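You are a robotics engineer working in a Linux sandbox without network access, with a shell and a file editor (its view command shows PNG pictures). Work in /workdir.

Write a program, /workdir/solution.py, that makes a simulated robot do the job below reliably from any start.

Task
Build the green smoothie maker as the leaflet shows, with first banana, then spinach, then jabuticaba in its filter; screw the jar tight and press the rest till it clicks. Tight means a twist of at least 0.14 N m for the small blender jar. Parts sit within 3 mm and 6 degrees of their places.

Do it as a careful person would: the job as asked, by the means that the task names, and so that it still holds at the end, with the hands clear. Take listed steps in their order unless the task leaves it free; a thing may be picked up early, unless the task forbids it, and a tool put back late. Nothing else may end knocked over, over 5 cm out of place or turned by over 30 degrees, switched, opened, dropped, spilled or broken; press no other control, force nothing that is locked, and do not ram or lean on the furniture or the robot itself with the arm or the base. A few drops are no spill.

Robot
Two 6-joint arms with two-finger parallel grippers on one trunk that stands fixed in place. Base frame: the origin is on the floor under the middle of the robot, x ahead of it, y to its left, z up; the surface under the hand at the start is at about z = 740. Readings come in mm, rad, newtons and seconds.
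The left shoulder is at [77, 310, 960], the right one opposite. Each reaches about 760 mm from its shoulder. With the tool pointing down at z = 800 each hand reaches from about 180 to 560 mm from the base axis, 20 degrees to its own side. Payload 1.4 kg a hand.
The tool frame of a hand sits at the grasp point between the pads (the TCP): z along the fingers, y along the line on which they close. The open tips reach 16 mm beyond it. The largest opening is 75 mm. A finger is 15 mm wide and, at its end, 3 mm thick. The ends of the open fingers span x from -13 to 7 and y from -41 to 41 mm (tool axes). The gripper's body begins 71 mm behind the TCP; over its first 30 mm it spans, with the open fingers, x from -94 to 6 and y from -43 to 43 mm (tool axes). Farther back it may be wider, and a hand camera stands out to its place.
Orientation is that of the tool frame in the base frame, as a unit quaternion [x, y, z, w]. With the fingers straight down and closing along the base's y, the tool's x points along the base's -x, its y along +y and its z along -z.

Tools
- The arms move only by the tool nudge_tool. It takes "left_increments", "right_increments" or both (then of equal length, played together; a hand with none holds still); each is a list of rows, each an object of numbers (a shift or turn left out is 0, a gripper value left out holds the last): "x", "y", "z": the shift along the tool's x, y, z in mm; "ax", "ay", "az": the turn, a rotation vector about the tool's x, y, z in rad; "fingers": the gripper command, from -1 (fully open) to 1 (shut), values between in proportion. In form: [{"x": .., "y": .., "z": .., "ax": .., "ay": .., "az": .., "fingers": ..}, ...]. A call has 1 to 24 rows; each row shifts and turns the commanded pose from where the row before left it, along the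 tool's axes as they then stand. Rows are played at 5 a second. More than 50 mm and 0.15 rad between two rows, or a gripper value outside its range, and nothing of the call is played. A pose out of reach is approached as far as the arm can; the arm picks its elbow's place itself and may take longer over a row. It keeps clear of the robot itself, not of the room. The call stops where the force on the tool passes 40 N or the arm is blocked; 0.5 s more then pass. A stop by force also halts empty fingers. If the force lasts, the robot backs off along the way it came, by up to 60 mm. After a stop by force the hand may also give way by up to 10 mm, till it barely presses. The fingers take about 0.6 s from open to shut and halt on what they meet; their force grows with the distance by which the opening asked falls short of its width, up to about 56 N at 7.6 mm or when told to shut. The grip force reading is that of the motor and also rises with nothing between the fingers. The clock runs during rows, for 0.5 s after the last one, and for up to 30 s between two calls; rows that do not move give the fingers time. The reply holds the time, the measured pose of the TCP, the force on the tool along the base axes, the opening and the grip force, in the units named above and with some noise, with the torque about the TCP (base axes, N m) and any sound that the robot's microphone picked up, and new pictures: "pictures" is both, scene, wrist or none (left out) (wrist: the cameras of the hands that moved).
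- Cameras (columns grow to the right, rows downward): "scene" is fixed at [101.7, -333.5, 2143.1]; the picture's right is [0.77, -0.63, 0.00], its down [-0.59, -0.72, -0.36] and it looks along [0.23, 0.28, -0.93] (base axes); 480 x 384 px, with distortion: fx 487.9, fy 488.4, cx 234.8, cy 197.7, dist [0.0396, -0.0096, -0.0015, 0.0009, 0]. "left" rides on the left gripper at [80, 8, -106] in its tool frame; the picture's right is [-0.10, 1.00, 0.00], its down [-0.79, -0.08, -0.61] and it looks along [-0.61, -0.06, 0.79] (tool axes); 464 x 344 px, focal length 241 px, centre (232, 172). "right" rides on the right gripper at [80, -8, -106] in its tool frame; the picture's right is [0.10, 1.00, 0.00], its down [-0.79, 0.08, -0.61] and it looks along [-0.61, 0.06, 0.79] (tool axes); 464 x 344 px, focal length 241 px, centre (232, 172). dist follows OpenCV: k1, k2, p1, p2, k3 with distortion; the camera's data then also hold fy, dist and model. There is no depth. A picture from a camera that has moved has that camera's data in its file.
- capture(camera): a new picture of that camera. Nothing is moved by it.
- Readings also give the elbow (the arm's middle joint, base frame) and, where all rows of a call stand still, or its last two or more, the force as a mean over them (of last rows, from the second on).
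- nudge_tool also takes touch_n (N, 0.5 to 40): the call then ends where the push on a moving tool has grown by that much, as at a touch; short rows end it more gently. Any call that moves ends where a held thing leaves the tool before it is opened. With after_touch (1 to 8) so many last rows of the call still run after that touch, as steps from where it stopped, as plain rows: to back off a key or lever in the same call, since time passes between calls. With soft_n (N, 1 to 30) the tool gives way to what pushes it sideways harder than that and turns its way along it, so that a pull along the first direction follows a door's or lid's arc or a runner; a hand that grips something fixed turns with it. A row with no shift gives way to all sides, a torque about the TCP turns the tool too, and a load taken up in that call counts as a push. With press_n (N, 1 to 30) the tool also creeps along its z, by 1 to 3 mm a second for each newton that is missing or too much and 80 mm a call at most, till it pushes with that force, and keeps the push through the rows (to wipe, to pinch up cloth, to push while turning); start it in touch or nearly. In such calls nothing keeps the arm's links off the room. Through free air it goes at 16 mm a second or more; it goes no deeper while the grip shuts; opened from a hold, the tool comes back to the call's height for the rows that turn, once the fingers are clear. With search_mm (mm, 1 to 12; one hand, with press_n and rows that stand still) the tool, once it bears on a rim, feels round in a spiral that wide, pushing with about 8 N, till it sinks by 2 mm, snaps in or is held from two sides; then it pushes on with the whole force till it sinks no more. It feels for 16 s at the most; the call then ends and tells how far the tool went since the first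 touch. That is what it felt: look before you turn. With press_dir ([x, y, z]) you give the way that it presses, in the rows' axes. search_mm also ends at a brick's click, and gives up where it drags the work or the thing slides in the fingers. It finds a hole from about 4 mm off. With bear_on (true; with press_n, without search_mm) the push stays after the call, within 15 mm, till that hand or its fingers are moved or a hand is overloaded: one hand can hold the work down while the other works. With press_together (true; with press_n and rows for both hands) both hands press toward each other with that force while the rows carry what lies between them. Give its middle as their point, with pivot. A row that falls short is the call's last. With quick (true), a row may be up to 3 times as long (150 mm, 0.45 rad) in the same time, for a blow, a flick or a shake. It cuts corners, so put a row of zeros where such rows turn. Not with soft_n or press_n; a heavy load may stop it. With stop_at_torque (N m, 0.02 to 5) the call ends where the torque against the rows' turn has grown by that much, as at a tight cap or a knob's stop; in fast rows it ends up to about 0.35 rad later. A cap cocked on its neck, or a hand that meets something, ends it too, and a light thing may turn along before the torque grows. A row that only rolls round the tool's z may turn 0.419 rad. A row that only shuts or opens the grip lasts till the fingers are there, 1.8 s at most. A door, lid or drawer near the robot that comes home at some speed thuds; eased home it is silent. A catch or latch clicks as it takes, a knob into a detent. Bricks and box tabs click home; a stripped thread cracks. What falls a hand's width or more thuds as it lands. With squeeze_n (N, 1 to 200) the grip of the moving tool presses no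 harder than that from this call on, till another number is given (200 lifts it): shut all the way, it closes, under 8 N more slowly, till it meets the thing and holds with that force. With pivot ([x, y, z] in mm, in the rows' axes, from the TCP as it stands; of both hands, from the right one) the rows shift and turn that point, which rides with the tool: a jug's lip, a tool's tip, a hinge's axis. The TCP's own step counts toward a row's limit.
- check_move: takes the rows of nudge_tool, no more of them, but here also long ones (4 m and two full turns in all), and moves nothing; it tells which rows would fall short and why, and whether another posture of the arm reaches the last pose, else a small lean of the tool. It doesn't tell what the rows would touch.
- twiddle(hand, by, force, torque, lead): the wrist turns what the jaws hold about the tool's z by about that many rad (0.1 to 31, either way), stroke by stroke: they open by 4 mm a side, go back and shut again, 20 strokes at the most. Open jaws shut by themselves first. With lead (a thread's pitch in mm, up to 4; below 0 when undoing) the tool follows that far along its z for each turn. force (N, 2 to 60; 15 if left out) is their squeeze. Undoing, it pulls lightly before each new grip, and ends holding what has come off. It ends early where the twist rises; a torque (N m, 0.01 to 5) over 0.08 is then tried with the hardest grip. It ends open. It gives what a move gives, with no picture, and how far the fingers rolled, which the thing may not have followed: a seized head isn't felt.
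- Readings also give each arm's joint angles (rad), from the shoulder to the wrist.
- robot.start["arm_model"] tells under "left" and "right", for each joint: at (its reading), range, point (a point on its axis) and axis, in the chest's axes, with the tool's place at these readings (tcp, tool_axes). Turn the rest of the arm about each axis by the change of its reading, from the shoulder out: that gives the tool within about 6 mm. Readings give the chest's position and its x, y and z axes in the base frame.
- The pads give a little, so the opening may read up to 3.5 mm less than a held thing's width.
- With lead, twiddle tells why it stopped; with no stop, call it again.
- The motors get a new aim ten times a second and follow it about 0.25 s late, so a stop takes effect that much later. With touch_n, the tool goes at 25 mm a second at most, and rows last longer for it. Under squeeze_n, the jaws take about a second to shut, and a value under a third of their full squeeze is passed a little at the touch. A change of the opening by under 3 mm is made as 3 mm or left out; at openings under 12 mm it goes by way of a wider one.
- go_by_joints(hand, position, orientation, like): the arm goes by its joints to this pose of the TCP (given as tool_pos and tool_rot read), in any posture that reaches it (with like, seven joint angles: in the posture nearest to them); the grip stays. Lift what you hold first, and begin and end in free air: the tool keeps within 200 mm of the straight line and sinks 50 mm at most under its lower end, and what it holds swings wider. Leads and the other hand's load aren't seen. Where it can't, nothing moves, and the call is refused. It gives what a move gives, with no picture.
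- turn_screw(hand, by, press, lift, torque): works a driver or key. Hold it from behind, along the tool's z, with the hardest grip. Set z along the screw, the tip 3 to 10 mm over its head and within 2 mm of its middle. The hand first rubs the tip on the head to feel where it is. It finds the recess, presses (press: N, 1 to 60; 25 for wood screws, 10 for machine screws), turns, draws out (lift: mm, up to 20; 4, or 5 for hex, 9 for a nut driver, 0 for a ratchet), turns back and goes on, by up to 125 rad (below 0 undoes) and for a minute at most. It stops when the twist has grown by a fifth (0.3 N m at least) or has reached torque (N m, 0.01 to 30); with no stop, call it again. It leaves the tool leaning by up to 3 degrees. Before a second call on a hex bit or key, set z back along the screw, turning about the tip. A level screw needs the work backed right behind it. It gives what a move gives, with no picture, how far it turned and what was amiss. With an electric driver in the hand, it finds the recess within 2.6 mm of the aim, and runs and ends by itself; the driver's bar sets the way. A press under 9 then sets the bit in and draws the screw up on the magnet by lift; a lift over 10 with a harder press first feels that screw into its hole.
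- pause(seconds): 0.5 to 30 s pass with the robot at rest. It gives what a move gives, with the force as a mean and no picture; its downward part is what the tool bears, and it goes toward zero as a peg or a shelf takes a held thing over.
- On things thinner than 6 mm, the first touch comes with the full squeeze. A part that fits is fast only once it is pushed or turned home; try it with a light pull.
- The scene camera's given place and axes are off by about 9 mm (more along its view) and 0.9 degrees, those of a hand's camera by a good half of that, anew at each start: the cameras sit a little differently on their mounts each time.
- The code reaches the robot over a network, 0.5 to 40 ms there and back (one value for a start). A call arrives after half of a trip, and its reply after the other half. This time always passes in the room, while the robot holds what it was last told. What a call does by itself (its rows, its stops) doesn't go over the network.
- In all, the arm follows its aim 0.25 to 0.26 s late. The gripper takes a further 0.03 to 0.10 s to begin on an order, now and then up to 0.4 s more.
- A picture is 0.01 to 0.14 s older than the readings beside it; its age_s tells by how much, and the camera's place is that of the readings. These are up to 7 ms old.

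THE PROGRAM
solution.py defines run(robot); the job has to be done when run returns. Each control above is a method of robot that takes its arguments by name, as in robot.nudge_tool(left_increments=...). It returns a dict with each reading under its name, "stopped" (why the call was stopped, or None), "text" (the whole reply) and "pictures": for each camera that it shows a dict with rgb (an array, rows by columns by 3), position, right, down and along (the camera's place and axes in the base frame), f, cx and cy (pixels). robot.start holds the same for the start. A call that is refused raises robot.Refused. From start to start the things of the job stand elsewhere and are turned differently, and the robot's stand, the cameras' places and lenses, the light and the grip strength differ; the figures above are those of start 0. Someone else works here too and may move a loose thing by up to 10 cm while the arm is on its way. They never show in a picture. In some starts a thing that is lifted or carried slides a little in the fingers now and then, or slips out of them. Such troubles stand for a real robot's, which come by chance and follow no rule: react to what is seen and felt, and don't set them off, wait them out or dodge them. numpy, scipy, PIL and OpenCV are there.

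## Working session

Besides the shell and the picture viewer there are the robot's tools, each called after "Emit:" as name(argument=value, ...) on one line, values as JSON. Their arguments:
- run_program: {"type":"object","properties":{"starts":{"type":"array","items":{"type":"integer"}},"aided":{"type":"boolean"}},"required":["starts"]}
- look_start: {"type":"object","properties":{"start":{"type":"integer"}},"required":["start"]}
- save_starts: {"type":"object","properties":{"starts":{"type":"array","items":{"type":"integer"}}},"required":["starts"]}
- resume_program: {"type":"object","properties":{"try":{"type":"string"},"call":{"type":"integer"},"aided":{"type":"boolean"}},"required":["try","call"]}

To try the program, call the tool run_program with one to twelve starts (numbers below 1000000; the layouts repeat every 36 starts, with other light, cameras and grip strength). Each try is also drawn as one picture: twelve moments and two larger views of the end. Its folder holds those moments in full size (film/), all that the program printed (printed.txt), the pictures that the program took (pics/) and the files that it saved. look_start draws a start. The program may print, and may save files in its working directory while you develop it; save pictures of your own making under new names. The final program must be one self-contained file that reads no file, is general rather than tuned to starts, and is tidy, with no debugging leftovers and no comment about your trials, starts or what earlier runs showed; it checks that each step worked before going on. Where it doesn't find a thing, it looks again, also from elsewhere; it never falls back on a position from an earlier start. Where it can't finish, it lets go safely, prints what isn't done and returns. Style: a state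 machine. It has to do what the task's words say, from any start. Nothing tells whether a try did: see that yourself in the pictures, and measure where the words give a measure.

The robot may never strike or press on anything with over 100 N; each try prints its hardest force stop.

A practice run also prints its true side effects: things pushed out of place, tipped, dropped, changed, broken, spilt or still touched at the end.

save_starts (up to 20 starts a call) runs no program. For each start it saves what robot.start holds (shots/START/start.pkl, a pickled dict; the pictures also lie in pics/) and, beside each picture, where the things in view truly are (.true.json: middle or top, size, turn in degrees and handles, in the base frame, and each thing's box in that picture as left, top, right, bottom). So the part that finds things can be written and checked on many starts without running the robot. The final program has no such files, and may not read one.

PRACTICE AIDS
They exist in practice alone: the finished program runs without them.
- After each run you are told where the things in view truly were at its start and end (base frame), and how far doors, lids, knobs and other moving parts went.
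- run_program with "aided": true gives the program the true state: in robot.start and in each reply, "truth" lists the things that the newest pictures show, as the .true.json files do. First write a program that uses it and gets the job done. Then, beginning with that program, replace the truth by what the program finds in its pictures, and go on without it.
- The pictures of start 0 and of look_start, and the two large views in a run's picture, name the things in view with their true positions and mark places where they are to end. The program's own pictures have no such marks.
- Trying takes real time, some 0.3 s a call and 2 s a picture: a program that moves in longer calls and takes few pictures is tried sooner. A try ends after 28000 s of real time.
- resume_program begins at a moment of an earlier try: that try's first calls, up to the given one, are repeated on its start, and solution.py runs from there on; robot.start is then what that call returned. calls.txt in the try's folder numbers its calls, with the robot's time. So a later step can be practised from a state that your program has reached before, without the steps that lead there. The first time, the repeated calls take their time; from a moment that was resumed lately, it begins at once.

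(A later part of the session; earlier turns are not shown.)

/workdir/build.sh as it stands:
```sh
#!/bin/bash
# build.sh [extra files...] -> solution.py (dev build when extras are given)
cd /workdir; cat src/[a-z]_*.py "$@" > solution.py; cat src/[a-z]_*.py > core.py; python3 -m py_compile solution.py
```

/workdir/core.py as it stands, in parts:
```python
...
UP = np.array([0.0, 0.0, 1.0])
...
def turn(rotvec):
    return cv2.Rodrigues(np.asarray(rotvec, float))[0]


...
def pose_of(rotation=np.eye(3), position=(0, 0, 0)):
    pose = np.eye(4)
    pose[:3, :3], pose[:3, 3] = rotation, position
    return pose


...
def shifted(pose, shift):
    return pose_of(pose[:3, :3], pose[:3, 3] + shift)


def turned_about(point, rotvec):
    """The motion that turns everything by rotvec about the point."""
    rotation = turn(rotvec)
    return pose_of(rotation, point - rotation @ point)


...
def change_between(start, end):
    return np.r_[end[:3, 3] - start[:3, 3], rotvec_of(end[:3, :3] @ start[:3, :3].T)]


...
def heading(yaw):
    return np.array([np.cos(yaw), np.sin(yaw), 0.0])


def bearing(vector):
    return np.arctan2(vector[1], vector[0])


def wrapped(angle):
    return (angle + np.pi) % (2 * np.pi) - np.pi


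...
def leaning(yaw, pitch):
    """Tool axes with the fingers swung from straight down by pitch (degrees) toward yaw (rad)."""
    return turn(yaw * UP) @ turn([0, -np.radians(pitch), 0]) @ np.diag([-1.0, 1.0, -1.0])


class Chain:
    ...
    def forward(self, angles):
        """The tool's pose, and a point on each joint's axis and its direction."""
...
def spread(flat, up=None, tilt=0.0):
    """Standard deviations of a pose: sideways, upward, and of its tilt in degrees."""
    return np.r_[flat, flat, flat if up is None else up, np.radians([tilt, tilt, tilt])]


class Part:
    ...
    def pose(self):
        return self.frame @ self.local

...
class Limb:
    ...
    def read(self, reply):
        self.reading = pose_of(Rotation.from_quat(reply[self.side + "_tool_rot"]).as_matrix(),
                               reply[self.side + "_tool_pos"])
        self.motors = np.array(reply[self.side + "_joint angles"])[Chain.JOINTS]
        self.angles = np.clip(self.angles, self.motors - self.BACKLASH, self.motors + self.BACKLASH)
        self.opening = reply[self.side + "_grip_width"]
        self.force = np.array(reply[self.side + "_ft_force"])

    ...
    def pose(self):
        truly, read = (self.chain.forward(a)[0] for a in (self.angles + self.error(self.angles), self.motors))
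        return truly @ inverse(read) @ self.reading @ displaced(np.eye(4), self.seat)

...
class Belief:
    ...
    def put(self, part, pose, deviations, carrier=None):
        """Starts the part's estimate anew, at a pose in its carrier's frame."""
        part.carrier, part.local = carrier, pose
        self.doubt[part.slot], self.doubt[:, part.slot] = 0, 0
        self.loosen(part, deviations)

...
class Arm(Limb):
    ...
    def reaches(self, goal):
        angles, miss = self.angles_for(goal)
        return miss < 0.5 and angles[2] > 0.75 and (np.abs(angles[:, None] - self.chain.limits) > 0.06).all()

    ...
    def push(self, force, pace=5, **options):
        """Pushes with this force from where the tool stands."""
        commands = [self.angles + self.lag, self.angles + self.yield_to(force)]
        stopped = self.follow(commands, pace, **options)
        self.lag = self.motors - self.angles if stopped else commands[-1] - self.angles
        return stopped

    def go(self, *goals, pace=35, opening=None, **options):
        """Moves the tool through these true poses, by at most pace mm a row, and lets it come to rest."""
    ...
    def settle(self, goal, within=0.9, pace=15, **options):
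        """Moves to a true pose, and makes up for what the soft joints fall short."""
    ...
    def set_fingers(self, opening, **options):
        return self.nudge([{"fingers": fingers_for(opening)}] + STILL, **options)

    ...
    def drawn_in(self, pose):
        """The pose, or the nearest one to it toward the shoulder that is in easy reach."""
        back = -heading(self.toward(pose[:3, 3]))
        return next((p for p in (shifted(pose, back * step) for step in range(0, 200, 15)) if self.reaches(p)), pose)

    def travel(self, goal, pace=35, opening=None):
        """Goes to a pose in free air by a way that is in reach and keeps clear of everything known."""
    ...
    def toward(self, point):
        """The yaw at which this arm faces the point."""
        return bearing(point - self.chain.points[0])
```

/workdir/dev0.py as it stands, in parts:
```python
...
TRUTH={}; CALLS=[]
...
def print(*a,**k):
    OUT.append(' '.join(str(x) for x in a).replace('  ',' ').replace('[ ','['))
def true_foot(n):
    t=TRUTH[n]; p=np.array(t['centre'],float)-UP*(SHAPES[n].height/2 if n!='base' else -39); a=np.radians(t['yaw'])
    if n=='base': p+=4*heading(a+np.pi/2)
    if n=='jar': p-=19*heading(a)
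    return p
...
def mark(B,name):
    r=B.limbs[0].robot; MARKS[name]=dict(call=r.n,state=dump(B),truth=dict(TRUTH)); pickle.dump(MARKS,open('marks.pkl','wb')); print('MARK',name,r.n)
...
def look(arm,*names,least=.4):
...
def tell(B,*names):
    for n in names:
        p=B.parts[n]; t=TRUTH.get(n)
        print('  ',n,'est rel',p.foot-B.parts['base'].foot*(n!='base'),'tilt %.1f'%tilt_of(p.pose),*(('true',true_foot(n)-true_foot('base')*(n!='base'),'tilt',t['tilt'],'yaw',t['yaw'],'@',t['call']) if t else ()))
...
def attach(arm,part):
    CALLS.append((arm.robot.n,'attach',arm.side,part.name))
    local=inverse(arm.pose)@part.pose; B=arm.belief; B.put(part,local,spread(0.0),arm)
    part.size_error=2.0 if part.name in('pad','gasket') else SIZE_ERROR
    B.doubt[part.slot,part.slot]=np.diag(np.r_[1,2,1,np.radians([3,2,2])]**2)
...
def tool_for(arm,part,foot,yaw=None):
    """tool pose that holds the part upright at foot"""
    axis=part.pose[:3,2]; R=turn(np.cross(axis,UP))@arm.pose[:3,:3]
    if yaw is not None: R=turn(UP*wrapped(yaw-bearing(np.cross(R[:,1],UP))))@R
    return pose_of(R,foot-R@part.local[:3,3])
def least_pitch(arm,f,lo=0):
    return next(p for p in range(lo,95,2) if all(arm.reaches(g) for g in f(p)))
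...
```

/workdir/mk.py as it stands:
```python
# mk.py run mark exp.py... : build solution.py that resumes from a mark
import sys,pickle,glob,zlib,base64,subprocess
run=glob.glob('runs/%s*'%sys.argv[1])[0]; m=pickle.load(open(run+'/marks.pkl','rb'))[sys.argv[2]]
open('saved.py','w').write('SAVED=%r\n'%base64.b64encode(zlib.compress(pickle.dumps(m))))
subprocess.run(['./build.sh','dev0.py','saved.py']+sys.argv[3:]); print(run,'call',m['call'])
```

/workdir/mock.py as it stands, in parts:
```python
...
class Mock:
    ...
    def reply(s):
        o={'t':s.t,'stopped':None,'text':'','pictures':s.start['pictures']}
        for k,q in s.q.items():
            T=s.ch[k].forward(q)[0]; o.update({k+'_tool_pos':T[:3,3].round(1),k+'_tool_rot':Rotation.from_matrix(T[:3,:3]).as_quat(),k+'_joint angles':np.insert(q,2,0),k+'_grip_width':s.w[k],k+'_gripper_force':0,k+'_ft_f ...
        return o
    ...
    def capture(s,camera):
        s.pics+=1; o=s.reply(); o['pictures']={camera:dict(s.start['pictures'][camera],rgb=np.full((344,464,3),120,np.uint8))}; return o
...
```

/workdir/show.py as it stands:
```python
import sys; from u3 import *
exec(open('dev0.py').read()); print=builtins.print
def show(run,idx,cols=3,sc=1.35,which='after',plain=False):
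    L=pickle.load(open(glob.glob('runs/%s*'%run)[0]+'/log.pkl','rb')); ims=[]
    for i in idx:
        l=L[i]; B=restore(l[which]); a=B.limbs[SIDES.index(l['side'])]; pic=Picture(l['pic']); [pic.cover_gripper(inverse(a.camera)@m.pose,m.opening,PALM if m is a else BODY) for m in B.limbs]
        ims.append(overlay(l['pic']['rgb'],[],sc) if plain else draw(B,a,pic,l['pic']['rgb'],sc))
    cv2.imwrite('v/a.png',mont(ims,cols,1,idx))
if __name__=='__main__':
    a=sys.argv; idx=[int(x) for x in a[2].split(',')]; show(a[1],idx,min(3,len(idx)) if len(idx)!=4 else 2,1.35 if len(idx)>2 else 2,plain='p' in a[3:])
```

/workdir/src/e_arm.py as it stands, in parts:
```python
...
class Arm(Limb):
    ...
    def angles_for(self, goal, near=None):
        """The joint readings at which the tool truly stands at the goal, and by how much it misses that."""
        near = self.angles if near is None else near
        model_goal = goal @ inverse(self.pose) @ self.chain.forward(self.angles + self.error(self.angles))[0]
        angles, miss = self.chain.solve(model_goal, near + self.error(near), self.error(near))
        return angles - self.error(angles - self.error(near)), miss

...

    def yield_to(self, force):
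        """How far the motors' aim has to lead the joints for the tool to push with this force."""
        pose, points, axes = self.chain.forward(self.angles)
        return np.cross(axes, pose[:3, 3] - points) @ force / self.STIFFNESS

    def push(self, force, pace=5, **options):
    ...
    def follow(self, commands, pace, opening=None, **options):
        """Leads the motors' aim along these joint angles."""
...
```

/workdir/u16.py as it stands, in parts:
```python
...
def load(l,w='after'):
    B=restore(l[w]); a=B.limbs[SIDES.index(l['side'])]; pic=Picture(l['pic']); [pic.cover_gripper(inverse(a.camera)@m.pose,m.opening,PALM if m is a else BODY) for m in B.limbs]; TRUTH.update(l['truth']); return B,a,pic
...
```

View /workdir/v/a.png

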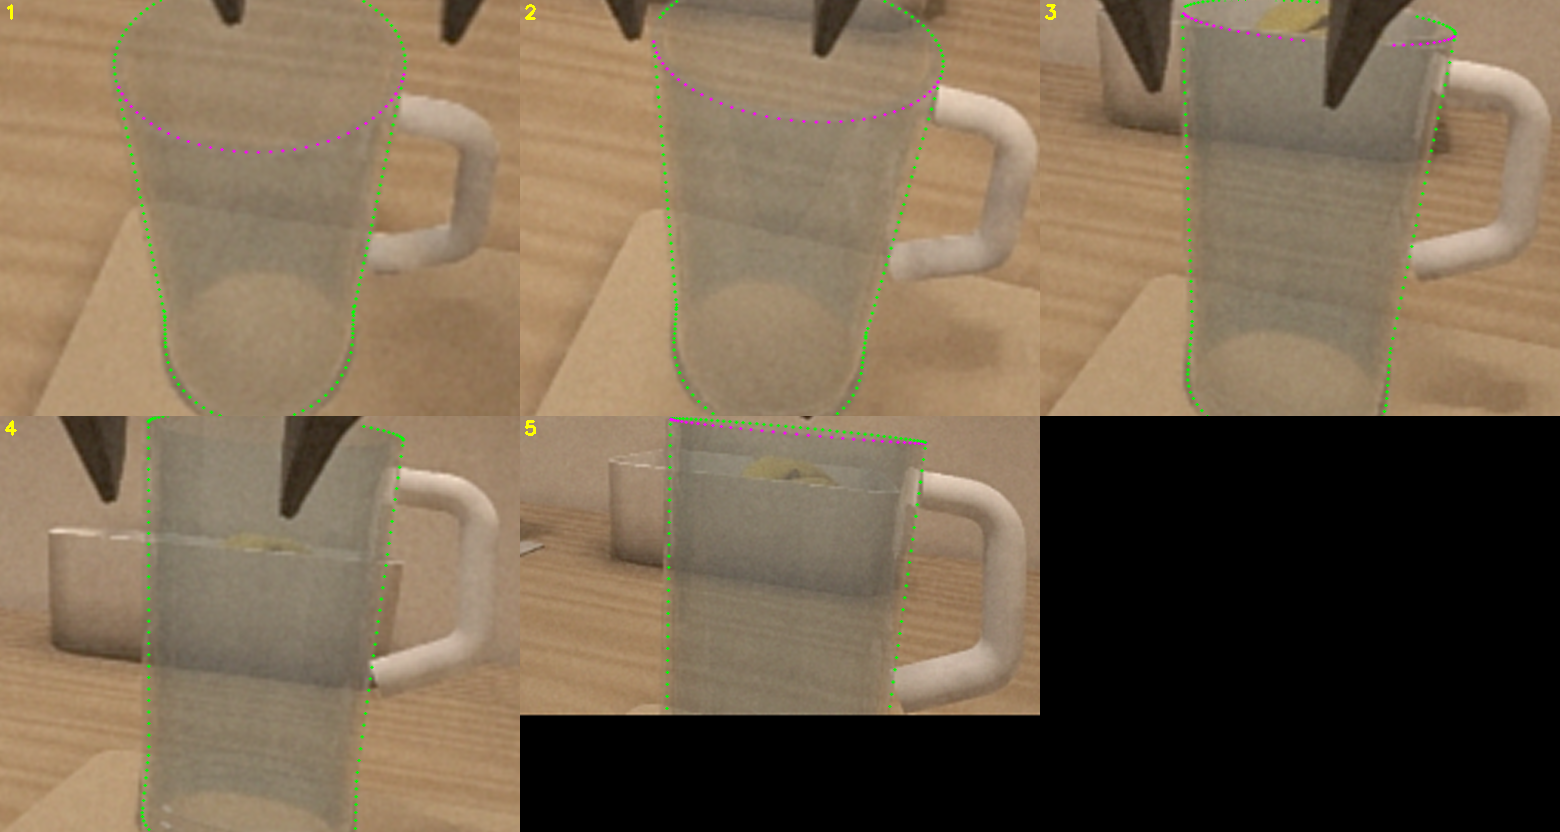

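```bash
cd /workdir && cat >> dev0.py <<'EOF'
def rim_grip(foot,yaw,side,pitch,depth):
    R=turn(-side*.093*heading(yaw))@leaning(yaw,pitch); ahead=(depth*np.tan(np.radians(pitch))-3)/2
    return pose_of(R,foot+UP*(150-depth)+side*(48.5-depth*.093)*heading(yaw+np.pi/2)+ahead*heading(yaw)-R@(7,0,15.2))
def twist(a,axis):
    return (np.array(a.reply[a.side+'_wrist_torque'])+np.cross(a.pose[:3,3]-axis,a.force)/1000)[2]
EOF
cat > x3.py <<'EOF'
def experiment(B,L,R,P):
    base=P['base']; jar=P['jar']; refs=('base','collar')
    yb=R.toward(base.foot+50*heading(R.toward(base.foot)+np.pi/2))
    pitch=least_pitch(R,lambda p:[rim_grip(base.foot+UP*z,yb,1,p,16) for z in (30,75)],40); print('pitch',pitch)
    yaw=R.toward(jar.foot); g=lambda: rim_grip(jar.foot,yaw,1,pitch,16)
    R.travel(shifted(g(),UP*45-heading(yaw)*30),opening=24); look(R,'jar')
    R.go(shifted(g(),UP*22),pace=10); look(R,'jar')
    R.settle(g(),pace=5); look(R,'jar'); tell(B,'jar')
    R.set_fingers(0,squeeze_n=200); attach(R,jar); look(R,'jar'); tell(B,'jar')
    R.go(shifted(R.pose,UP*30),pace=8); look(R,'jar'); look(L,'jar'); tell(B,'jar'); print('in hand',jar.local[:3,3],jar.local[:3,2]*57.3)
    mark(B,'jar held')
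    at=lambda h: tool_for(R,jar,base.foot+UP*h,yb)
    R.go(R.drawn_in(shifted(R.pose,UP*(at(75)[2,3]-R.pose[2,3]))),at(75),pace=20); look(R,'jar'); look(L,*refs,'jar'); tell(B,'jar')
    R.settle(at(54)); look(L,*refs,'jar'); look(R,'jar'); tell(B,'jar')
    R.settle(at(52),pace=3); look(L,*refs,'jar'); tell(B,'jar')
    mark(B,'jar over')
    R.go(at(36),pace=2); look(L,*refs,'jar'); tell(B,'jar')
    R.push(-UP*3); look(L,*refs,'jar'); tell(B,'jar')
    mark(B,'jar on')
EOF
python3 mk.py 024 'jar seen' x3.py && python3 mock.py 1
```

```text
runs/024_start1 call 209
pitch 54
in hand [128.3 -32.9 89.1] [-46.4 -5.4 -33.1]
MARK jar held 226
MARK jar over 243
MARK jar on 247
real s 0 cpu 1
sim t 47 calls 25 pics 13
```

Emit:
resume_program(try="024_start1", call=209, aided=true)

```text
start 1: the program ran to its end; ended at 358 s after 38 calls; force stops 0; side effects: bl jar is still touched; picture: runs/025_start1/film.png
truly, at the start (base frame, mm): green motor base middle [545.0, 54.0, 793.0], turned -78.0 degrees; jar pad middle [462.0, 385.0, 758.0], turned -91.0 degrees; impeller plate middle [353.0, 362.0, 759.0], turned -91.0 degrees; gasket middle [459.0, 250.0, 757.0], turned -91.0 degrees; filter tube middle [456.0, -384.0, 817.0], turned -93.0 degrees; banana chunk middle [341.0, -208.0, 768.0], turned -93.0 degrees; frozen spinach ball middle [336.0, -293.0, 764.0], turned -93.0 degrees; frozen jabuticaba middle [331.0, -378.0, 763.0], turned -93.0 degrees; drive clutch middle [344.0, 227.0, 756.0], turned -91.0 degrees; jar collar middle [570.0, 384.0, 769.0], turned -91.0 degrees; small blender jar middle [543.0, -263.0, 823.0], turned -93.0 degrees; black jar lid middle [567.0, 249.0, 761.0], turned -91.0 degrees; filler cap middle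 [551.0, -390.0, 762.0], turned -93.0 degrees; beige fruit board middle [441.0, -298.0, 746.0], turned -93.0 degrees; grey draining board middle [460.0, 315.0, 747.0], turned -91.0 degrees
truly, at the end (base frame, mm): green motor base middle [545.0, 54.0, 793.0], turned -78.0 degrees; impeller plate middle [547.0, 53.0, 865.0], turned -132.0 degrees; gasket middle [548.0, 54.0, 860.0], turned -102.0 degrees; filter tube middle [456.0, -384.0, 817.0], turned -93.0 degrees; banana chunk middle [341.0, -208.0, 768.0], turned -93.0 degrees; jar collar middle [548.0, 54.0, 859.0], turned -129.0 degrees; small blender jar middle [558.0, 39.0, 943.0], turned -53.0 degrees; black jar lid middle [567.0, 249.0, 761.0], turned -91.0 degrees; filler cap middle [551.0, -390.0, 762.0], turned -93.0 degrees; grey draining board middle [460.0, 315.0, 747.0], turned -91.0 degrees; blender leaflet middle [798.0, 250.0, 873.0], turned -96.0 degrees
```

```bash
cd /workdir && cat runs/025*/log.txt | cut -c1-200
```

```text
pitch 54
look0 #212 r jar 0.38 [-1.3 0.3 0. ]
look1 #215 r jar 0.44 [-0.3 0.3 -0.4]
look2 #220 r jar 0.43 [-0.4 -1. -0.4]
  jar est rel [-4.5 -299.  -84.5] tilt 0.1 true [-4.9 -298.9 -84. ] tilt 0 yaw -93.0 @ 220
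  #221 t324 r {'squeeze_n': 200} f [0. -0.3 0.3] tq [0.04, 0.0, -0.01] w 5.1 gf 57.5 p [541.5 -196.5 898.6] | 
look3 #222 r jar 0.39 [1.6 -2.8 -0.5]
  jar est rel [-4.5 -299.  -84.5] tilt 0.1 true [-0.6 -300.8 -83. ] tilt 1 yaw -88.0 @ 222
look4 #225 r jar 0.37 [2.4 -2.5 -0.4]
look5 #226 l jar 0.39 [0.1 1.6 0.4]
  jar est rel [-17.9 -300.5 -68.5] tilt 2.6 true [-11.6 -302.8 -68. ] tilt 3 yaw -88.0 @ 226
in hand [124.2 -33.7 89.5] [-46.2 -5.4 -33.5]
MARK jar held 226
look6 #230 r jar 0.48 [2.7 -0.6 -0.3]
look7 #231 l base 0.53 [-1.5 -0.3 1.1] coll 0.64 [-1.  0.2 0.7] jar 0.42 [-4.6 3.1 -2.1]
  jar est rel [-5.9 -5.1 69.8] tilt 2.6 true [-4.3 -3.7 71. ] tilt 2 yaw -53.0 @ 231
look8 #237 l base 0.58 [-1.  0.1 0.6] coll 0.65 [-1.2 0.5 0.8] jar 0.44 [-4.4 2.7 1.2]
look9 #238 r jar 0.54 [1.1 -0.3 -0.1]
  jar est rel [0.8 0.8 58.7] tilt 0.6 true [-0.3 -1.7 60. ] tilt 1 yaw -53.0 @ 238
look10 #243 l base 0.61 [-1.2 0.4 0.9] coll 0.66 [-1.1 0.6 0.9] jar 0.43 [-2.1 1.7 0.4]
  jar est rel [0.9 0.8 53.4] tilt 0.2 true [0.7 -1.7 54. ] tilt 1 yaw -53.0 @ 243
MARK jar over 243
look11 #245 l base 0.62 [-0.9 0.2 0.6] coll 0.63 [-1.1 0.5 0.9] jar 0.30 [-1.8 1.8 0.6]
  jar est rel [0.9 0.2 43.2] tilt 0.6 true [-0.3 -0.7 44. ] tilt 1 yaw -53.0 @ 245
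  #246 t358 r {} f [-1.5 -0.5 -0.1] tq [0.05, 0.14, -0.01] w 5.1 gf 58.4 p [513.4  91.5 1021. ] | heard: pop
look12 #247 l base 0.56 [-0.9 0.2 0.6] coll 0.53 [-1.9 0.5 1.1] WIDE jar 0.42 [4.4 2.4 -0.2]
  jar est rel [1.4 0.9 34.8] tilt 1.7 true [-2.3 -0.7 36. ] tilt 1 yaw -53.0 @ 247
MARK jar on 247
real s 70 cpu 4
```

```bash
cd /workdir && python3 show.py 025 2,3,9,10,11,12
```

```text
(no output)
```

View /workdir/v/a.png

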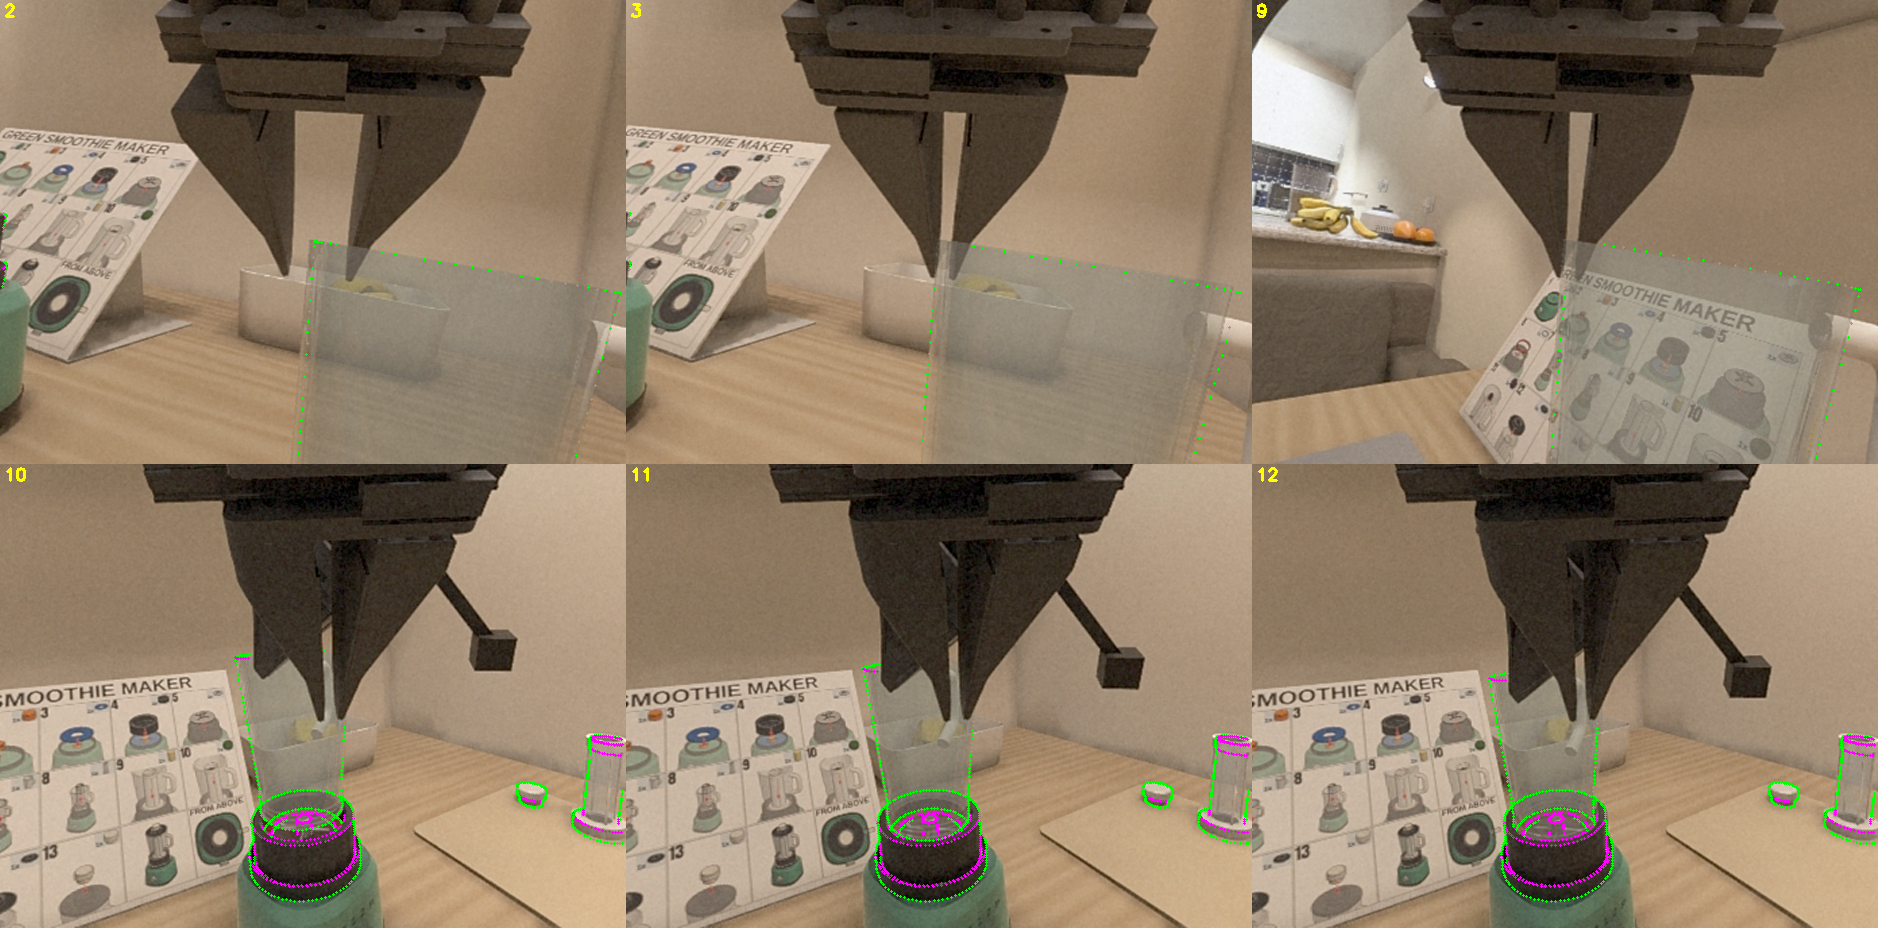

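```bash
cd /workdir && sed -i 's|ahead=(depth\*np.tan(np.radians(pitch))-3)/2|ahead=(depth*np.tan(np.radians(pitch))-3)/2-4|' dev0.py && cat > x3.py <<'EOF'
def experiment(B,L,R,P):
    base=P['base']; jar=P['jar']; refs=('base','collar')
    yb=R.toward(base.foot); pitch=58
    def jt():
        R.robot.capture(camera='left'); t=TRUTH['jar']; return 'z %.0f yaw %.0f tilt %.0f coll %.0f base %.0f'%(true_foot('jar')[2]-832,t['yaw'],t['tilt'],TRUTH['collar']['yaw'],TRUTH['base']['yaw'])
    L.set_fingers(75)
    print([ (d,R.reaches(rim_grip(base.foot+UP*33,yb+np.radians(d),1,pitch,10))) for d in range(-60,61,10)])
    R.push(-UP*3); print(jt())
    for k in range(7):
        y0=bearing(np.cross(R.pose[:3,1],UP)); p0=R.pose; total=wrapped(yb-.5-y0)
        for j in range(3):
            st=R.go(*[turned_about(base.foot,UP*total*(j+s)/3)@p0 for s in (.5,1)],pace=15)
            print(k,j,'yaw %.1f'%np.degrees(bearing(np.cross(R.pose[:3,1],UP))),'miss %.2f'%np.degrees(change_between(R.pose,turned_about(base.foot,UP*total*(j+1)/3)@p0)[5]),'tw %.2f'%twist(R,base.foot),'f',R.force,R.reply['right_wrist_torque'],jt())
            if st or twist(R,base.foot)>.5: mark(B,'stop'); return
        R.set_fingers(24); print('open',jt())
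        if k==0: B.put(jar,pose_of(position=UP*35),spread(1,2,1),base)
        look(L,*refs,'jar'); tell(B,'jar'); mark(B,'stroke%d'%k)
        R.go(*[rim_grip(jar.foot,yb+d,1,pitch,3) for d in np.linspace(-.5,.6,6)],pace=25)
        R.settle(rim_grip(jar.foot,yb+.6,1,pitch,10),pace=5); R.set_fingers(0); print('shut',jt(),'tw %.2f'%twist(R,base.foot))
EOF
python3 mk.py 025 'jar on' x3.py && python3 mock.py 1 | head -8
```

```text
runs/025_start1 call 247
[(-60, np.False_), (-50, np.False_), (-40, np.False_), (-30, np.False_), (-20, np.True_), (-10, np.True_), (0, np.True_), (10, np.True_), (20, np.True_), (30, np.True_), (40, np.True_), (50, np.True_)
z 36 yaw -53 tilt 1 coll -129 base -78
0 0 yaw 29.8 miss -0.11 tw 0.00 f [0 0 0] [0, 0, 0] z 36 yaw -53 tilt 1 coll -129 base -78
0 1 yaw 18.6 miss -0.03 tw 0.00 f [0 0 0] [0, 0, 0] z 36 yaw -53 tilt 1 coll -129 base -78
Traceback (most recent call last):
 File "<string>", line 895, in run
 File "<string>", line 1001, in experiment
 File "<string>", line 722, in go
```

```bash
cd /workdir && sed -i 's/yb-.5-y0/yb-.25-y0/; s/np.linspace(-.5,.6,6)/np.linspace(-.25,.8,6)/; s/yb+.6,1/yb+.8,1/' x3.py && python3 mk.py 025 'jar on' x3.py && python3 mock.py 1 | tail -3
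```

```text
runs/025_start1 call 247
shut z 36 yaw -53 tilt 1 coll -129 base -78 tw 0.00
real s 1 cpu 1
sim t 151 calls 86 pics 43
```

Emit:
resume_program(try="025_start1", call=247, aided=true)

```text
start 1: the program ran to its end; ended at 363 s after 5 calls; force stops 0; side effects: bl jar is still touched; picture: runs/026_start1/film.png
truly, at the start (base frame, mm): green motor base middle [545.0, 54.0, 793.0], turned -78.0 degrees; jar pad middle [462.0, 385.0, 758.0], turned -91.0 degrees; impeller plate middle [353.0, 362.0, 759.0], turned -91.0 degrees; gasket middle [459.0, 250.0, 757.0], turned -91.0 degrees; filter tube middle [456.0, -384.0, 817.0], turned -93.0 degrees; banana chunk middle [341.0, -208.0, 768.0], turned -93.0 degrees; frozen spinach ball middle [336.0, -293.0, 764.0], turned -93.0 degrees; frozen jabuticaba middle [331.0, -378.0, 763.0], turned -93.0 degrees; drive clutch middle [344.0, 227.0, 756.0], turned -91.0 degrees; jar collar middle [570.0, 384.0, 769.0], turned -91.0 degrees; small blender jar middle [543.0, -263.0, 823.0], turned -93.0 degrees; black jar lid middle [567.0, 249.0, 761.0], turned -91.0 degrees; filler cap middle [551.0, -390.0, 762.0], turned -93.0 degrees; beige fruit board middle [441.0, -298.0, 746.0], turned -93.0 degrees; grey draining board middle [460.0, 315.0, 747.0], turned -91.0 degrees
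truly, at the end (base frame, mm): green motor base middle [545.0, 54.0, 793.0], turned -78.0 degrees; impeller plate middle [547.0, 53.0, 865.0], turned -132.0 degrees; gasket middle [548.0, 54.0, 860.0], turned -102.0 degrees; filter tube middle [456.0, -384.0, 817.0], turned -93.0 degrees; banana chunk middle [341.0, -208.0, 768.0], turned -93.0 degrees; jar collar middle [548.0, 54.0, 859.0], turned -129.0 degrees; small blender jar middle [558.0, 39.0, 943.0], turned -53.0 degrees; black jar lid middle [567.0, 249.0, 761.0], turned -91.0 degrees; filler cap middle [551.0, -390.0, 762.0], turned -93.0 degrees; grey draining board middle [460.0, 315.0, 747.0], turned -91.0 degrees; blender leaflet middle [798.0, 250.0, 873.0], turned -96.0 degrees
```

```bash
cd /workdir && cat runs/026*/log.txt | cut -c1-200
```

```text
[(-60, np.False_), (-50, np.False_), (-40, np.False_), (-30, np.False_), (-20, np.True_), (-10, np.True_), (0, np.True_), (10, np.True_), (20, np.True_), (30, np.True_), (40, np.True_), (50, np.True_)
z 36 yaw -53 tilt 1 coll -129 base -78
  #251 t363 r {} f [-0.8 -0.1 2.5] tq [-0.08, 0.28, -0.01] w 5.1 gf 58.3 p [513.3  91.8 1020.9] | right hand out of reach, approached as far as the arm can: row 2 (row 2: the arm would meet the other 
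0 0 yaw 40.9 miss -6.42 tw 0.02 f [-0.8 -0.1 2.5] [-0.08, 0.28, -0.01] z 36 yaw -53 tilt 1 coll -129 base -78
MARK stop 252
real s 6 cpu 1
```

```bash
cd /workdir && python3 -c "
import pickle,numpy as np
C=pickle.load(open('runs/026_start1/calls.pkl','rb'))
for c in C:
    if c[0]==251: print(c[3]['text'][:1500])
"; grep -h "would meet" runs/*/log.txt runs/*/printed.txt | cut -c1-400 | head
```

```text
t: 362.6
left_tool_pos: [391.2, 109.1, 1044.0]
left_tool_rot: [0.168, 0.898, -0.117, 0.389]
left_ft_force: [-0.5, 0.3, -1.5]
left_wrist_torque: [0.0, 0.01, -0.04]
left_grip_width: 75.0
left_gripper_force: 0.1
left_joint angles: [0.52, -0.147, 0.0, 1.892, 0.56, 1.602, 0.138]
left_elbow: [44.0, 309.0, 1220.9]
right_tool_pos: [513.3, 91.8, 1020.9]
right_tool_rot: [-0.318, 0.826, 0.101, 0.455]
right_ft_force: [-0.8, -0.1, 2.5]
right_wrist_torque: [-0.08, 0.28, -0.01]
right_grip_width: 5.1
right_gripper_force: 58.3
right_joint angles: [0.754, 0.635, 0.0, 1.094, 0.449, 1.709, -0.052]
right_elbow: [189.0, -179.1, 1171.9]
right hand out of reach, approached as far as the arm can: row 2 (row 2: the arm would meet the other arm; short by 10.0 mm and 0.035 rad)
right joints allow a turn about the tool's z of: [2.094, 0.0]
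chest position: [-0.0, 0.1, 960.0]
chest axes: [[1.0, 0.0, 0.0], [0.0, 1.0, 0.0], [0.0, 0.0, 1.0]]
  #28 t37 l {} f [0.4 -0.5 0.7] tq [0.02, -0.01, -0.02] w 24.6 gf 37.2 p [549.  -0.5 881.8] | left hand out of reach, approached as far as the arm can: row 7 (row 7: the arm would meet the other arm; short by 9.0 mm and 0.0 rad)
  #41 t56 l {} f [-7.3 3.6 -1.7] tq [0.04, -0.08, 0.01] w 24.6 gf 33.8 p [547.7  1.9 872.6] | left hand out of reach, approached as far as the arm can: row 2 (row 2: the arm would meet the other arm; short by 3.0 mm and 0.0 rad)
  #43 t57 l {} f [0.2 0. -1. ] tq [-0.01, 0.01, 0.0] w 24.6 gf 33.1 p [547.2  0.3 873.2] | left hand out of reach, approached as far as the arm can: row 2 (row 2: the arm would meet the other arm; short by 4.0 mm and 0.0 rad)
  #45 t58 l {} f [1. -0.5 0.5] tq [0.02, -0.02, 0.0] w 24.6 gf 33.6 p [547.2  0.3 873.3] | left hand out of reach, approached as far as the arm can: row 2 (row 2: the arm would meet the other arm; short by 3.0 mm and 0.0 rad)
  #47 t59 l {} f [-0.4 0.8 -0.2] tq [0.02, -0.03, -0.02] w 24.6 gf 33.9 p [547.2  0.3 873.3] | left hand out of reach, approached as far as the arm can: row 2 (row 2: the arm would meet the other arm; short by 3.0 mm and 0.0 rad)
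  #49 t60 l {} f [0.2 0.1 -0.5] tq [-0.01, 0.0, -0.03] w 24.6 gf 34.1 p [547.2  0.3 873.3] | left hand out of reach, approached as far as the arm can: row 2 (row 2: the arm would meet the other arm; short by 3.0 mm and 0.0 rad)
  #251 t363 r {} f [-0.8 -0.1 2.5] tq [-0.08, 0.28, -0.01] w 5.1 gf 58.3 p [513.3  91.8 1020.9] | right hand out of reach, approached as far as the arm can: row 2 (row 2: the arm would meet the other arm; short by 10.0 mm and 0.035 rad)
```

```bash
cd /workdir && sed -i 's/    L.set_fingers(75)/    L.go(watch(L,base.foot+UP*100,view=70,dist=380,yaw=-.9),opening=75); look(L,*refs,"jar")/' x3.py && python3 mk.py 025 'jar on' x3.py && python3 mock.py 1 | tail -3
```

```text
runs/025_start1 call 247
shut z 36 yaw -53 tilt 1 coll -129 base -78 tw 0.00
real s 1 cpu 1
sim t 153 calls 87 pics 44
```

Emit:
resume_program(try="025_start1", call=247, aided=true)

```text
start 1: the program ran to its end; ended at 531 s after 139 calls; force stops 0; side effects: bl jar is still touched; picture: runs/027_start1/film.png
truly, at the start (base frame, mm): green motor base middle [545.0, 54.0, 793.0], turned -78.0 degrees; jar pad middle [462.0, 385.0, 758.0], turned -91.0 degrees; impeller plate middle [353.0, 362.0, 759.0], turned -91.0 degrees; gasket middle [459.0, 250.0, 757.0], turned -91.0 degrees; filter tube middle [456.0, -384.0, 817.0], turned -93.0 degrees; banana chunk middle [341.0, -208.0, 768.0], turned -93.0 degrees; frozen spinach ball middle [336.0, -293.0, 764.0], turned -93.0 degrees; frozen jabuticaba middle [331.0, -378.0, 763.0], turned -93.0 degrees; drive clutch middle [344.0, 227.0, 756.0], turned -91.0 degrees; jar collar middle [570.0, 384.0, 769.0], turned -91.0 degrees; small blender jar middle [543.0, -263.0, 823.0],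 turned -93.0 degrees; black jar lid middle [567.0, 249.0, 761.0], turned -91.0 degrees; filler cap middle [551.0, -390.0, 762.0], turned -93.0 degrees; beige fruit board middle [441.0, -298.0, 746.0], turned -93.0 degrees; grey draining board middle [460.0, 315.0, 747.0], turned -91.0 degrees
truly, at the end (base frame, mm): green motor base middle [545.0, 54.0, 793.0], turned -78.0 degrees; impeller plate middle [548.0, 53.0, 867.0], turned -161.0 degrees; gasket middle [549.0, 54.0, 862.0], turned -131.0 degrees; filter tube middle [456.0, -384.0, 817.0], turned -93.0 degrees; banana chunk middle [341.0, -208.0, 768.0], turned -93.0 degrees; frozen spinach ball middle [336.0, -293.0, 764.0], turned -93.0 degrees; frozen jabuticaba middle [331.0, -378.0, 763.0], turned -93.0 degrees; jar collar middle [548.0, 54.0, 861.0], turned -158.0 degrees; small blender jar middle [557.0, 37.0, 939.0], turned -63.0 degrees; black jar lid middle [567.0, 249.0, 761.0], turned -91.0 degrees; filler cap middle [551.0, -390.0, 762.0], turned -93.0 degrees; grey draining board middle [460.0, 315.0, 747.0], turned -91.0 degrees; blender leaflet middle [798.0, 250.0, 873.0], turned -96.0 degrees
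```

```bash
cd /workdir && cat runs/027*/log.txt | cut -c1-200
```

```text
look0 #250 l base 0.51 [-4.4 -2.5 0.8] coll 0.76 [-2.  1.  0.9] jar 0.36 [-2.1 0.6 1.1]
[(-60, np.False_), (-50, np.False_), (-40, np.False_), (-30, np.False_), (-20, np.True_), (-10, np.True_), (0, np.True_), (10, np.True_), (20, np.True_), (30, np.True_), (40, np.True_), (50, np.True_)
z 36 yaw -53 tilt 1 coll -129 base -78
0 0 yaw 35.2 miss -0.62 tw 0.17 f [-1.6 -2.2 -1.7] [0.04, 0.15, 0.04] z 36 yaw -59 tilt 1 coll -130 base -78
0 1 yaw 28.0 miss 0.12 tw 0.16 f [-1.9 -2.3 -1.6] [0.08, 0.19, 0.02] z 36 yaw -66 tilt 1 coll -130 base -78
0 2 yaw 21.8 miss -0.08 tw 0.16 f [-2.1 -2.4 -3. ] [0.08, 0.16, 0.01] z 36 yaw -72 tilt 1 coll -130 base -78
open z 35 yaw -72 tilt 0 coll -130 base -78
look1 #262 l base 0.62 [0.1 0.9 0.5] coll 0.79 [-0.4 0.3 0.5] jar 0.45 [6.1 -4.2 -0.5]
  jar est rel [1.5 0.7 36.7] tilt 0.5 true [-0.8 -1.8 35. ] tilt 0 yaw -72.0 @ 262
MARK stroke0 262
shut z 35 yaw -72 tilt 0 coll -131 base -78 tw -0.08
1 0 yaw 62.2 miss -0.43 tw 0.06 f [-0.3 -0.5 -0.5] [0.1, 0.01, 0.03] z 35 yaw -92 tilt 0 coll -132 base -78
1 1 yaw 41.9 miss -0.16 tw 0.13 f [-0.9 -1.2 0.7] [0.08, 0.0, 0.05] z 35 yaw -112 tilt 0 coll -135 base -78
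1 2 yaw 21.8 miss -0.13 tw 0.11 f [-1.8 -2. -0.2] [0.05, 0.03, -0.02] z 34 yaw -132 tilt 0 coll -135 base -78
open z 34 yaw -132 tilt 0 coll -135 base -78
look2 #282 l base 0.63 [-0.8 0.5 0.3] coll 0.71 [-1.  0.4 0.1] jar 0.29 [5. -5.1 -2.5]
  jar est rel [1.5 0.7 36.7] tilt 0.5 true [-1.2 -0.7 34. ] tilt 0 yaw -132.0 @ 282
MARK stroke1 282
shut z 34 yaw -134 tilt 0 coll -136 base -78 tw 0.06
2 0 yaw 61.8 miss -0.12 tw -0.02 f [0.5 0.9 0.8] [-0.06, 0.11, 0.03] z 34 yaw -153 tilt 1 coll -137 base -78
2 1 yaw 42.0 miss -0.26 tw 0.13 f [-1.6 -0.5 0.1] [0.04, 0.12, 0.06] z 34 yaw -173 tilt 0 coll -138 base -78
2 2 yaw 21.9 miss -0.16 tw 0.11 f [-0.7 -1.7 -0.1] [0.09, 0.15, 0.04] z 34 yaw 167 tilt 0 coll -138 base -78
open z 33 yaw 167 tilt 0 coll -138 base -78
look3 #301 l base 0.67 [-0.4 0.1 0.3] coll 0.78 [-0.7 0.3 0.7] jar 0.35 [7.7 -8.4 -4.1]
  jar est rel [1.5 0.7 36.7] tilt 0.5 true [-0.4 -1.1 33. ] tilt 0 yaw 167.0 @ 301
MARK stroke2 301
shut z 34 yaw 166 tilt 0 coll -138 base -78 tw -0.06
3 0 yaw 62.2 miss -0.33 tw 0.06 f [0.7 0.1 -0.3] [0.08, 0.08, 0.08] z 33 yaw 147 tilt 1 coll -138 base -78
3 1 yaw 42.1 miss -0.38 tw 0.16 f [-1.5 -2.  0.3] [0.13, 0.09, 0.03] z 33 yaw 127 tilt 1 coll -138 base -78
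3 2 yaw 21.6 miss 0.14 tw 0.18 f [-1.5 -2.2 0.3] [0.15, 0.09, 0.06] z 33 yaw 107 tilt 0 coll -138 base -78
open z 33 yaw 107 tilt 0 coll -138 base -78
look4 #321 l base 0.67 [-0.5 0.5 0.5] coll 0.76 [-0.7 0.6 0.6] jar 0.33 [7.8 -8.3 -4.3]
  jar est rel [1.5 0.7 36.7] tilt 0.5 true [-0.4 -1. 33. ] tilt 0 yaw 107.0 @ 321
MARK stroke3 321
shut z 33 yaw 108 tilt 0 coll -137 base -78 tw -0.09
4 0 yaw 61.8 miss -0.16 tw -0.01 f [1.6 0.8 0.1] [0.01, 0.01, 0.06] z 32 yaw 89 tilt 0 coll -139 base -78
4 1 yaw 42.1 miss -0.43 tw 0.13 f [-0.8 -1.6 -0.9] [0.07, -0.04, 0.04] z 32 yaw 69 tilt 0 coll -140 base -78
4 2 yaw 22.1 miss -0.38 tw 0.14 f [-2. -1.4 -1.6] [0.05, -0.05, 0.02] z 32 yaw 49 tilt 1 coll -140 base -78
open z 32 yaw 49 tilt 0 coll -140 base -78
look5 #341 l base 0.66 [-0.1 0.8 0.5] WIDE coll 0.83 [-0.4 2.8 0.1] jar 0.20 [5.9 -6.1 -4.3]
  jar est rel [1.5 0.7 36.7] tilt 0.5 true [-0.4 0.8 32. ] tilt 0 yaw 49.0 @ 341
MARK stroke4 341
shut z 32 yaw 51 tilt 0 coll -139 base -78 tw 0.04
5 0 yaw 61.8 miss -0.14 tw -0.01 f [-0.2 0.4 0.9] [0.04, -0.03, 0.01] z 32 yaw 32 tilt 0 coll -139 base -78
5 1 yaw 42.1 miss -0.41 tw 0.14 f [-1.6 -1.8 -0.3] [0.03, 0.06, 0.02] z 32 yaw 13 tilt 1 coll -139 base -78
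5 2 yaw 21.7 miss 0.03 tw 0.16 f [-2.9 -2.6 0.2] [0.03, 0.04, -0.03] z 31 yaw -7 tilt 1 coll -139 base -78
open z 31 yaw -7 tilt 0 coll -139 base -78
look6 #358 l base 0.64 [-0.5 1.2 0.8] coll 0.81 [-0.4 1.1 1. ] jar 0.17 [-0.2 0.1 -0.1]
  jar est rel [1.5 0.7 36.7] tilt 0.5 true [0.2 0.5 31. ] tilt 0 yaw -7.0 @ 358
MARK stroke5 358
shut z 31 yaw -7 tilt 0 coll -138 base -78 tw 0.01
6 0 yaw 62.4 miss -0.66 tw 0.09 f [-0.8 -0.8 0.4] [0.05, 0.02, 0.04] z 31 yaw -23 tilt 1 coll -140 base -78
6 1 yaw 42.0 miss -0.24 tw 0.19 f [-2.1 -1.9 -0.8] [-0.03, 0.05, 0.05] z 31 yaw -43 tilt 1 coll -140 base -78
6 2 yaw 21.3 miss 0.31 tw 0.17 f [-2.1 -2.6 0.7] [0.01, 0.08, 0.02] z 33 yaw -63 tilt 3 coll -158 base -78
open z 32 yaw -63 tilt 0 coll -157 base -78
look7 #378 l base 0.62 [-0.5 1.  0.6] WIDE coll 0.83 [-1.2 0.4 2.3] jar 0.37 [5.6 -5.1 -3.6]
  jar est rel [1.5 0.7 36.7] tilt 0.5 true [-0.5 -0.9 32. ] tilt 0 yaw -63.0 @ 378
MARK stroke6 378
shut z 32 yaw -63 tilt 0 coll -158 base -78 tw -0.03
real s 316 cpu 3
```

```bash
cd /workdir
python3 -c "
import pickle,numpy as np
L=pickle.load(open('runs/027_start1/log.pkl','rb'))
for i in (0,6,7):
  for n in ('jar','collar'): print(L[i]['truth'][n])
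C=pickle.load(open('runs/027_start1/calls.pkl','rb'))
print(set(k for c in C if len(c)==4 and isinstance(c[3],dict) for k in c[3]))
"; ls runs/027_start1 runs/027_start1/pics | head -30; python3 crop.py 027 0,6,7 collar p
```

```text
{'name': 'small blender jar', 'centre': [558.0, 39.0, 943.0], 'size': [140.0, 102.0, 150.0], 'yaw': -53.0, 'tilt': 1, 'foot_top_z': [867.0, 1019.0], 'call': 250}
{'name': 'jar collar', 'centre': [548.0, 54.0, 859.0], 'size': [100.0, 100.0, 42.0], 'yaw': -129.0, 'tilt': 1, 'foot_top_z': [838.0, 881.0], 'call': 250}
{'name': 'small blender jar', 'centre': [568.0, 53.0, 938.0], 'size': [140.0, 102.0, 150.0], 'yaw': -7.0, 'tilt': 0, 'foot_top_z': [863.0, 1013.0], 'call': 358}
{'name': 'jar collar', 'centre': [549.0, 55.0, 859.0], 'size': [100.0, 100.0, 42.0], 'yaw': -139.0, 'tilt': 0, 'foot_top_z': [838.0, 880.0], 'call': 358}
{'name': 'small blender jar', 'centre': [557.0, 37.0, 939.0], 'size': [140.0, 102.0, 150.0], 'yaw': -63.0, 'tilt': 0, 'foot_top_z': [864.0, 1014.0], 'call': 378}
{'name': 'jar collar', 'centre': [548.0, 55.0, 861.0], 'size': [100.0, 100.0, 42.0], 'yaw': -157.0, 'tilt': 0, 'foot_top_z': [840.0, 882.0], 'call': 378}
{'left_elbow', 'right_mean force', 'left_ft_force', 'right_tool_pos', 'right_ft_force', 'left_wrist_torque', "left joints allow a turn about the tool's z of", 'chest axes', 'stopped', 'left_grip_width', 'right_grip_width', 'right_joint angles', 'left_gripper_force', 't', 'right_elbow', 'right_gripper_force', 'left_tool_pos', 'left_tool_rot', 'chest position', 'left_mean force', 'right_wrist_torque', "right joints allow a turn about the tool's z of", 'right_tool_rot', 'text', 'taken', 'left_joint angles'}
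runs/027_start1:
calls.pkl
calls.txt
film
film.png
log.pkl
log.txt
marks.pkl
pics
printed.txt
solution.py

runs/027_start1/pics:
291_left.json
291_left.png
294_left.json
294_left.png
296_left.json
296_left.png
298_left.json
298_left.png
300_left.json
300_left.png
303_left.json
303_left.png
305_left.json
305_left.png
306_left.json
306_left.png
315_left.json
```

View /workdir/v/a.png

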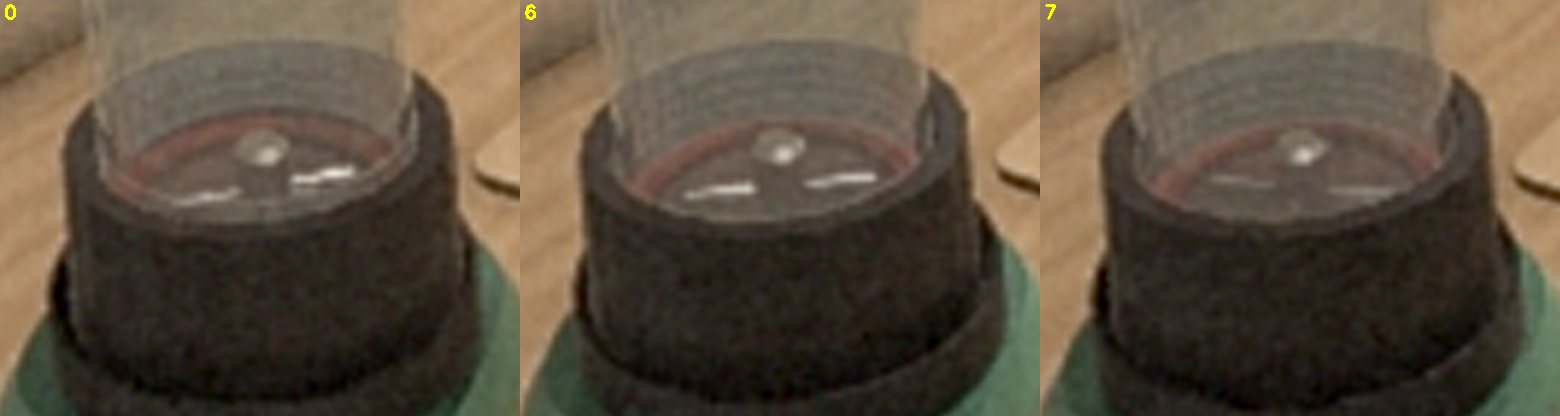

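```bash
cd /workdir && python3 - <<'EOF'
s=open('src/e_arm.py').read()
s=s.replace('''    def yield_to(self, force):
        """How far the motors' aim has to lead the joints for the tool to push with this force."""
        pose, points, axes = self.chain.forward(self.angles)
        return np.cross(axes, pose[:3, 3] - points) @ force / self.STIFFNESS
''','''    def yield_to(self, force, torque=(0, 0, 0), angles=None):
        """How far the motors' aim has to lead the joints for the tool to exert this force and torque (N mm)."""
        pose, points, axes = self.chain.forward(self.angles if angles is None else angles)
        return (np.cross(axes, pose[:3, 3] - points) @ force + axes @ torque) / self.STIFFNESS
''')
open('src/e_arm.py','w').write(s)
EOF
cat > x3.py <<'EOF'
def experiment(B,L,R,P):
    base=P['base']; jar=P['jar']; refs=('base','collar')
    yb=R.toward(base.foot); pitch=58
    def jt():
        R.robot.capture(camera='left'); t=TRUTH['jar']; return 'z %s yaw %.0f tilt %.0f coll %.0f %s base %.0f'%(np.array(t['foot_top_z'])-832,t['yaw'],t['tilt'],TRUTH['collar']['yaw'],np.array(TRUTH['collar']['foot_top_z'])-832,TRUTH['base']['yaw'])
    B.put(jar,pose_of(position=UP*31),spread(.3,1,.3),base)
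    for k,N in enumerate((10,18)):
        R.go(*[rim_grip(jar.foot,yb+d,1,pitch,3) for d in np.linspace(-.25,.8,6)],pace=25)
        R.settle(rim_grip(jar.foot,yb+.8,1,pitch,11),pace=5); R.set_fingers(0); print('shut',jt(),'tw %.2f'%twist(R,base.foot))
        p0=R.pose; a=R.angles; cmd=a+R.lag
        for j in range(9):
            goal=turned_about(base.foot,-UP*.125*j)@p0; a=R.angles_for(goal,a)[0]
            new=a+R.yield_to(-UP*N,.5*np.cross(base.foot-goal[:3,3],-UP*N),a); st=R.follow([cmd,new],6); cmd=new
            ch=change_between(R.pose,goal)
            print(k,j,'miss',ch[:3],np.degrees(ch[3:]),'tw %.2f'%twist(R,base.foot),'f',R.force,R.reply['right_wrist_torque'],jt())
            if st or twist(R,base.foot)>.7: break
        R.follow([cmd,R.angles],6); R.lag*=0
        R.set_fingers(24); print('open',jt()); mark(B,'s%d'%k)
EOF
python3 mk.py 027 'stroke5' x3.py && python3 mock.py 1 | tail -3
```

```text
runs/027_start1 call 358
MARK s1 417
real s 0 cpu 1
sim t 84 calls 37 pics 22
```

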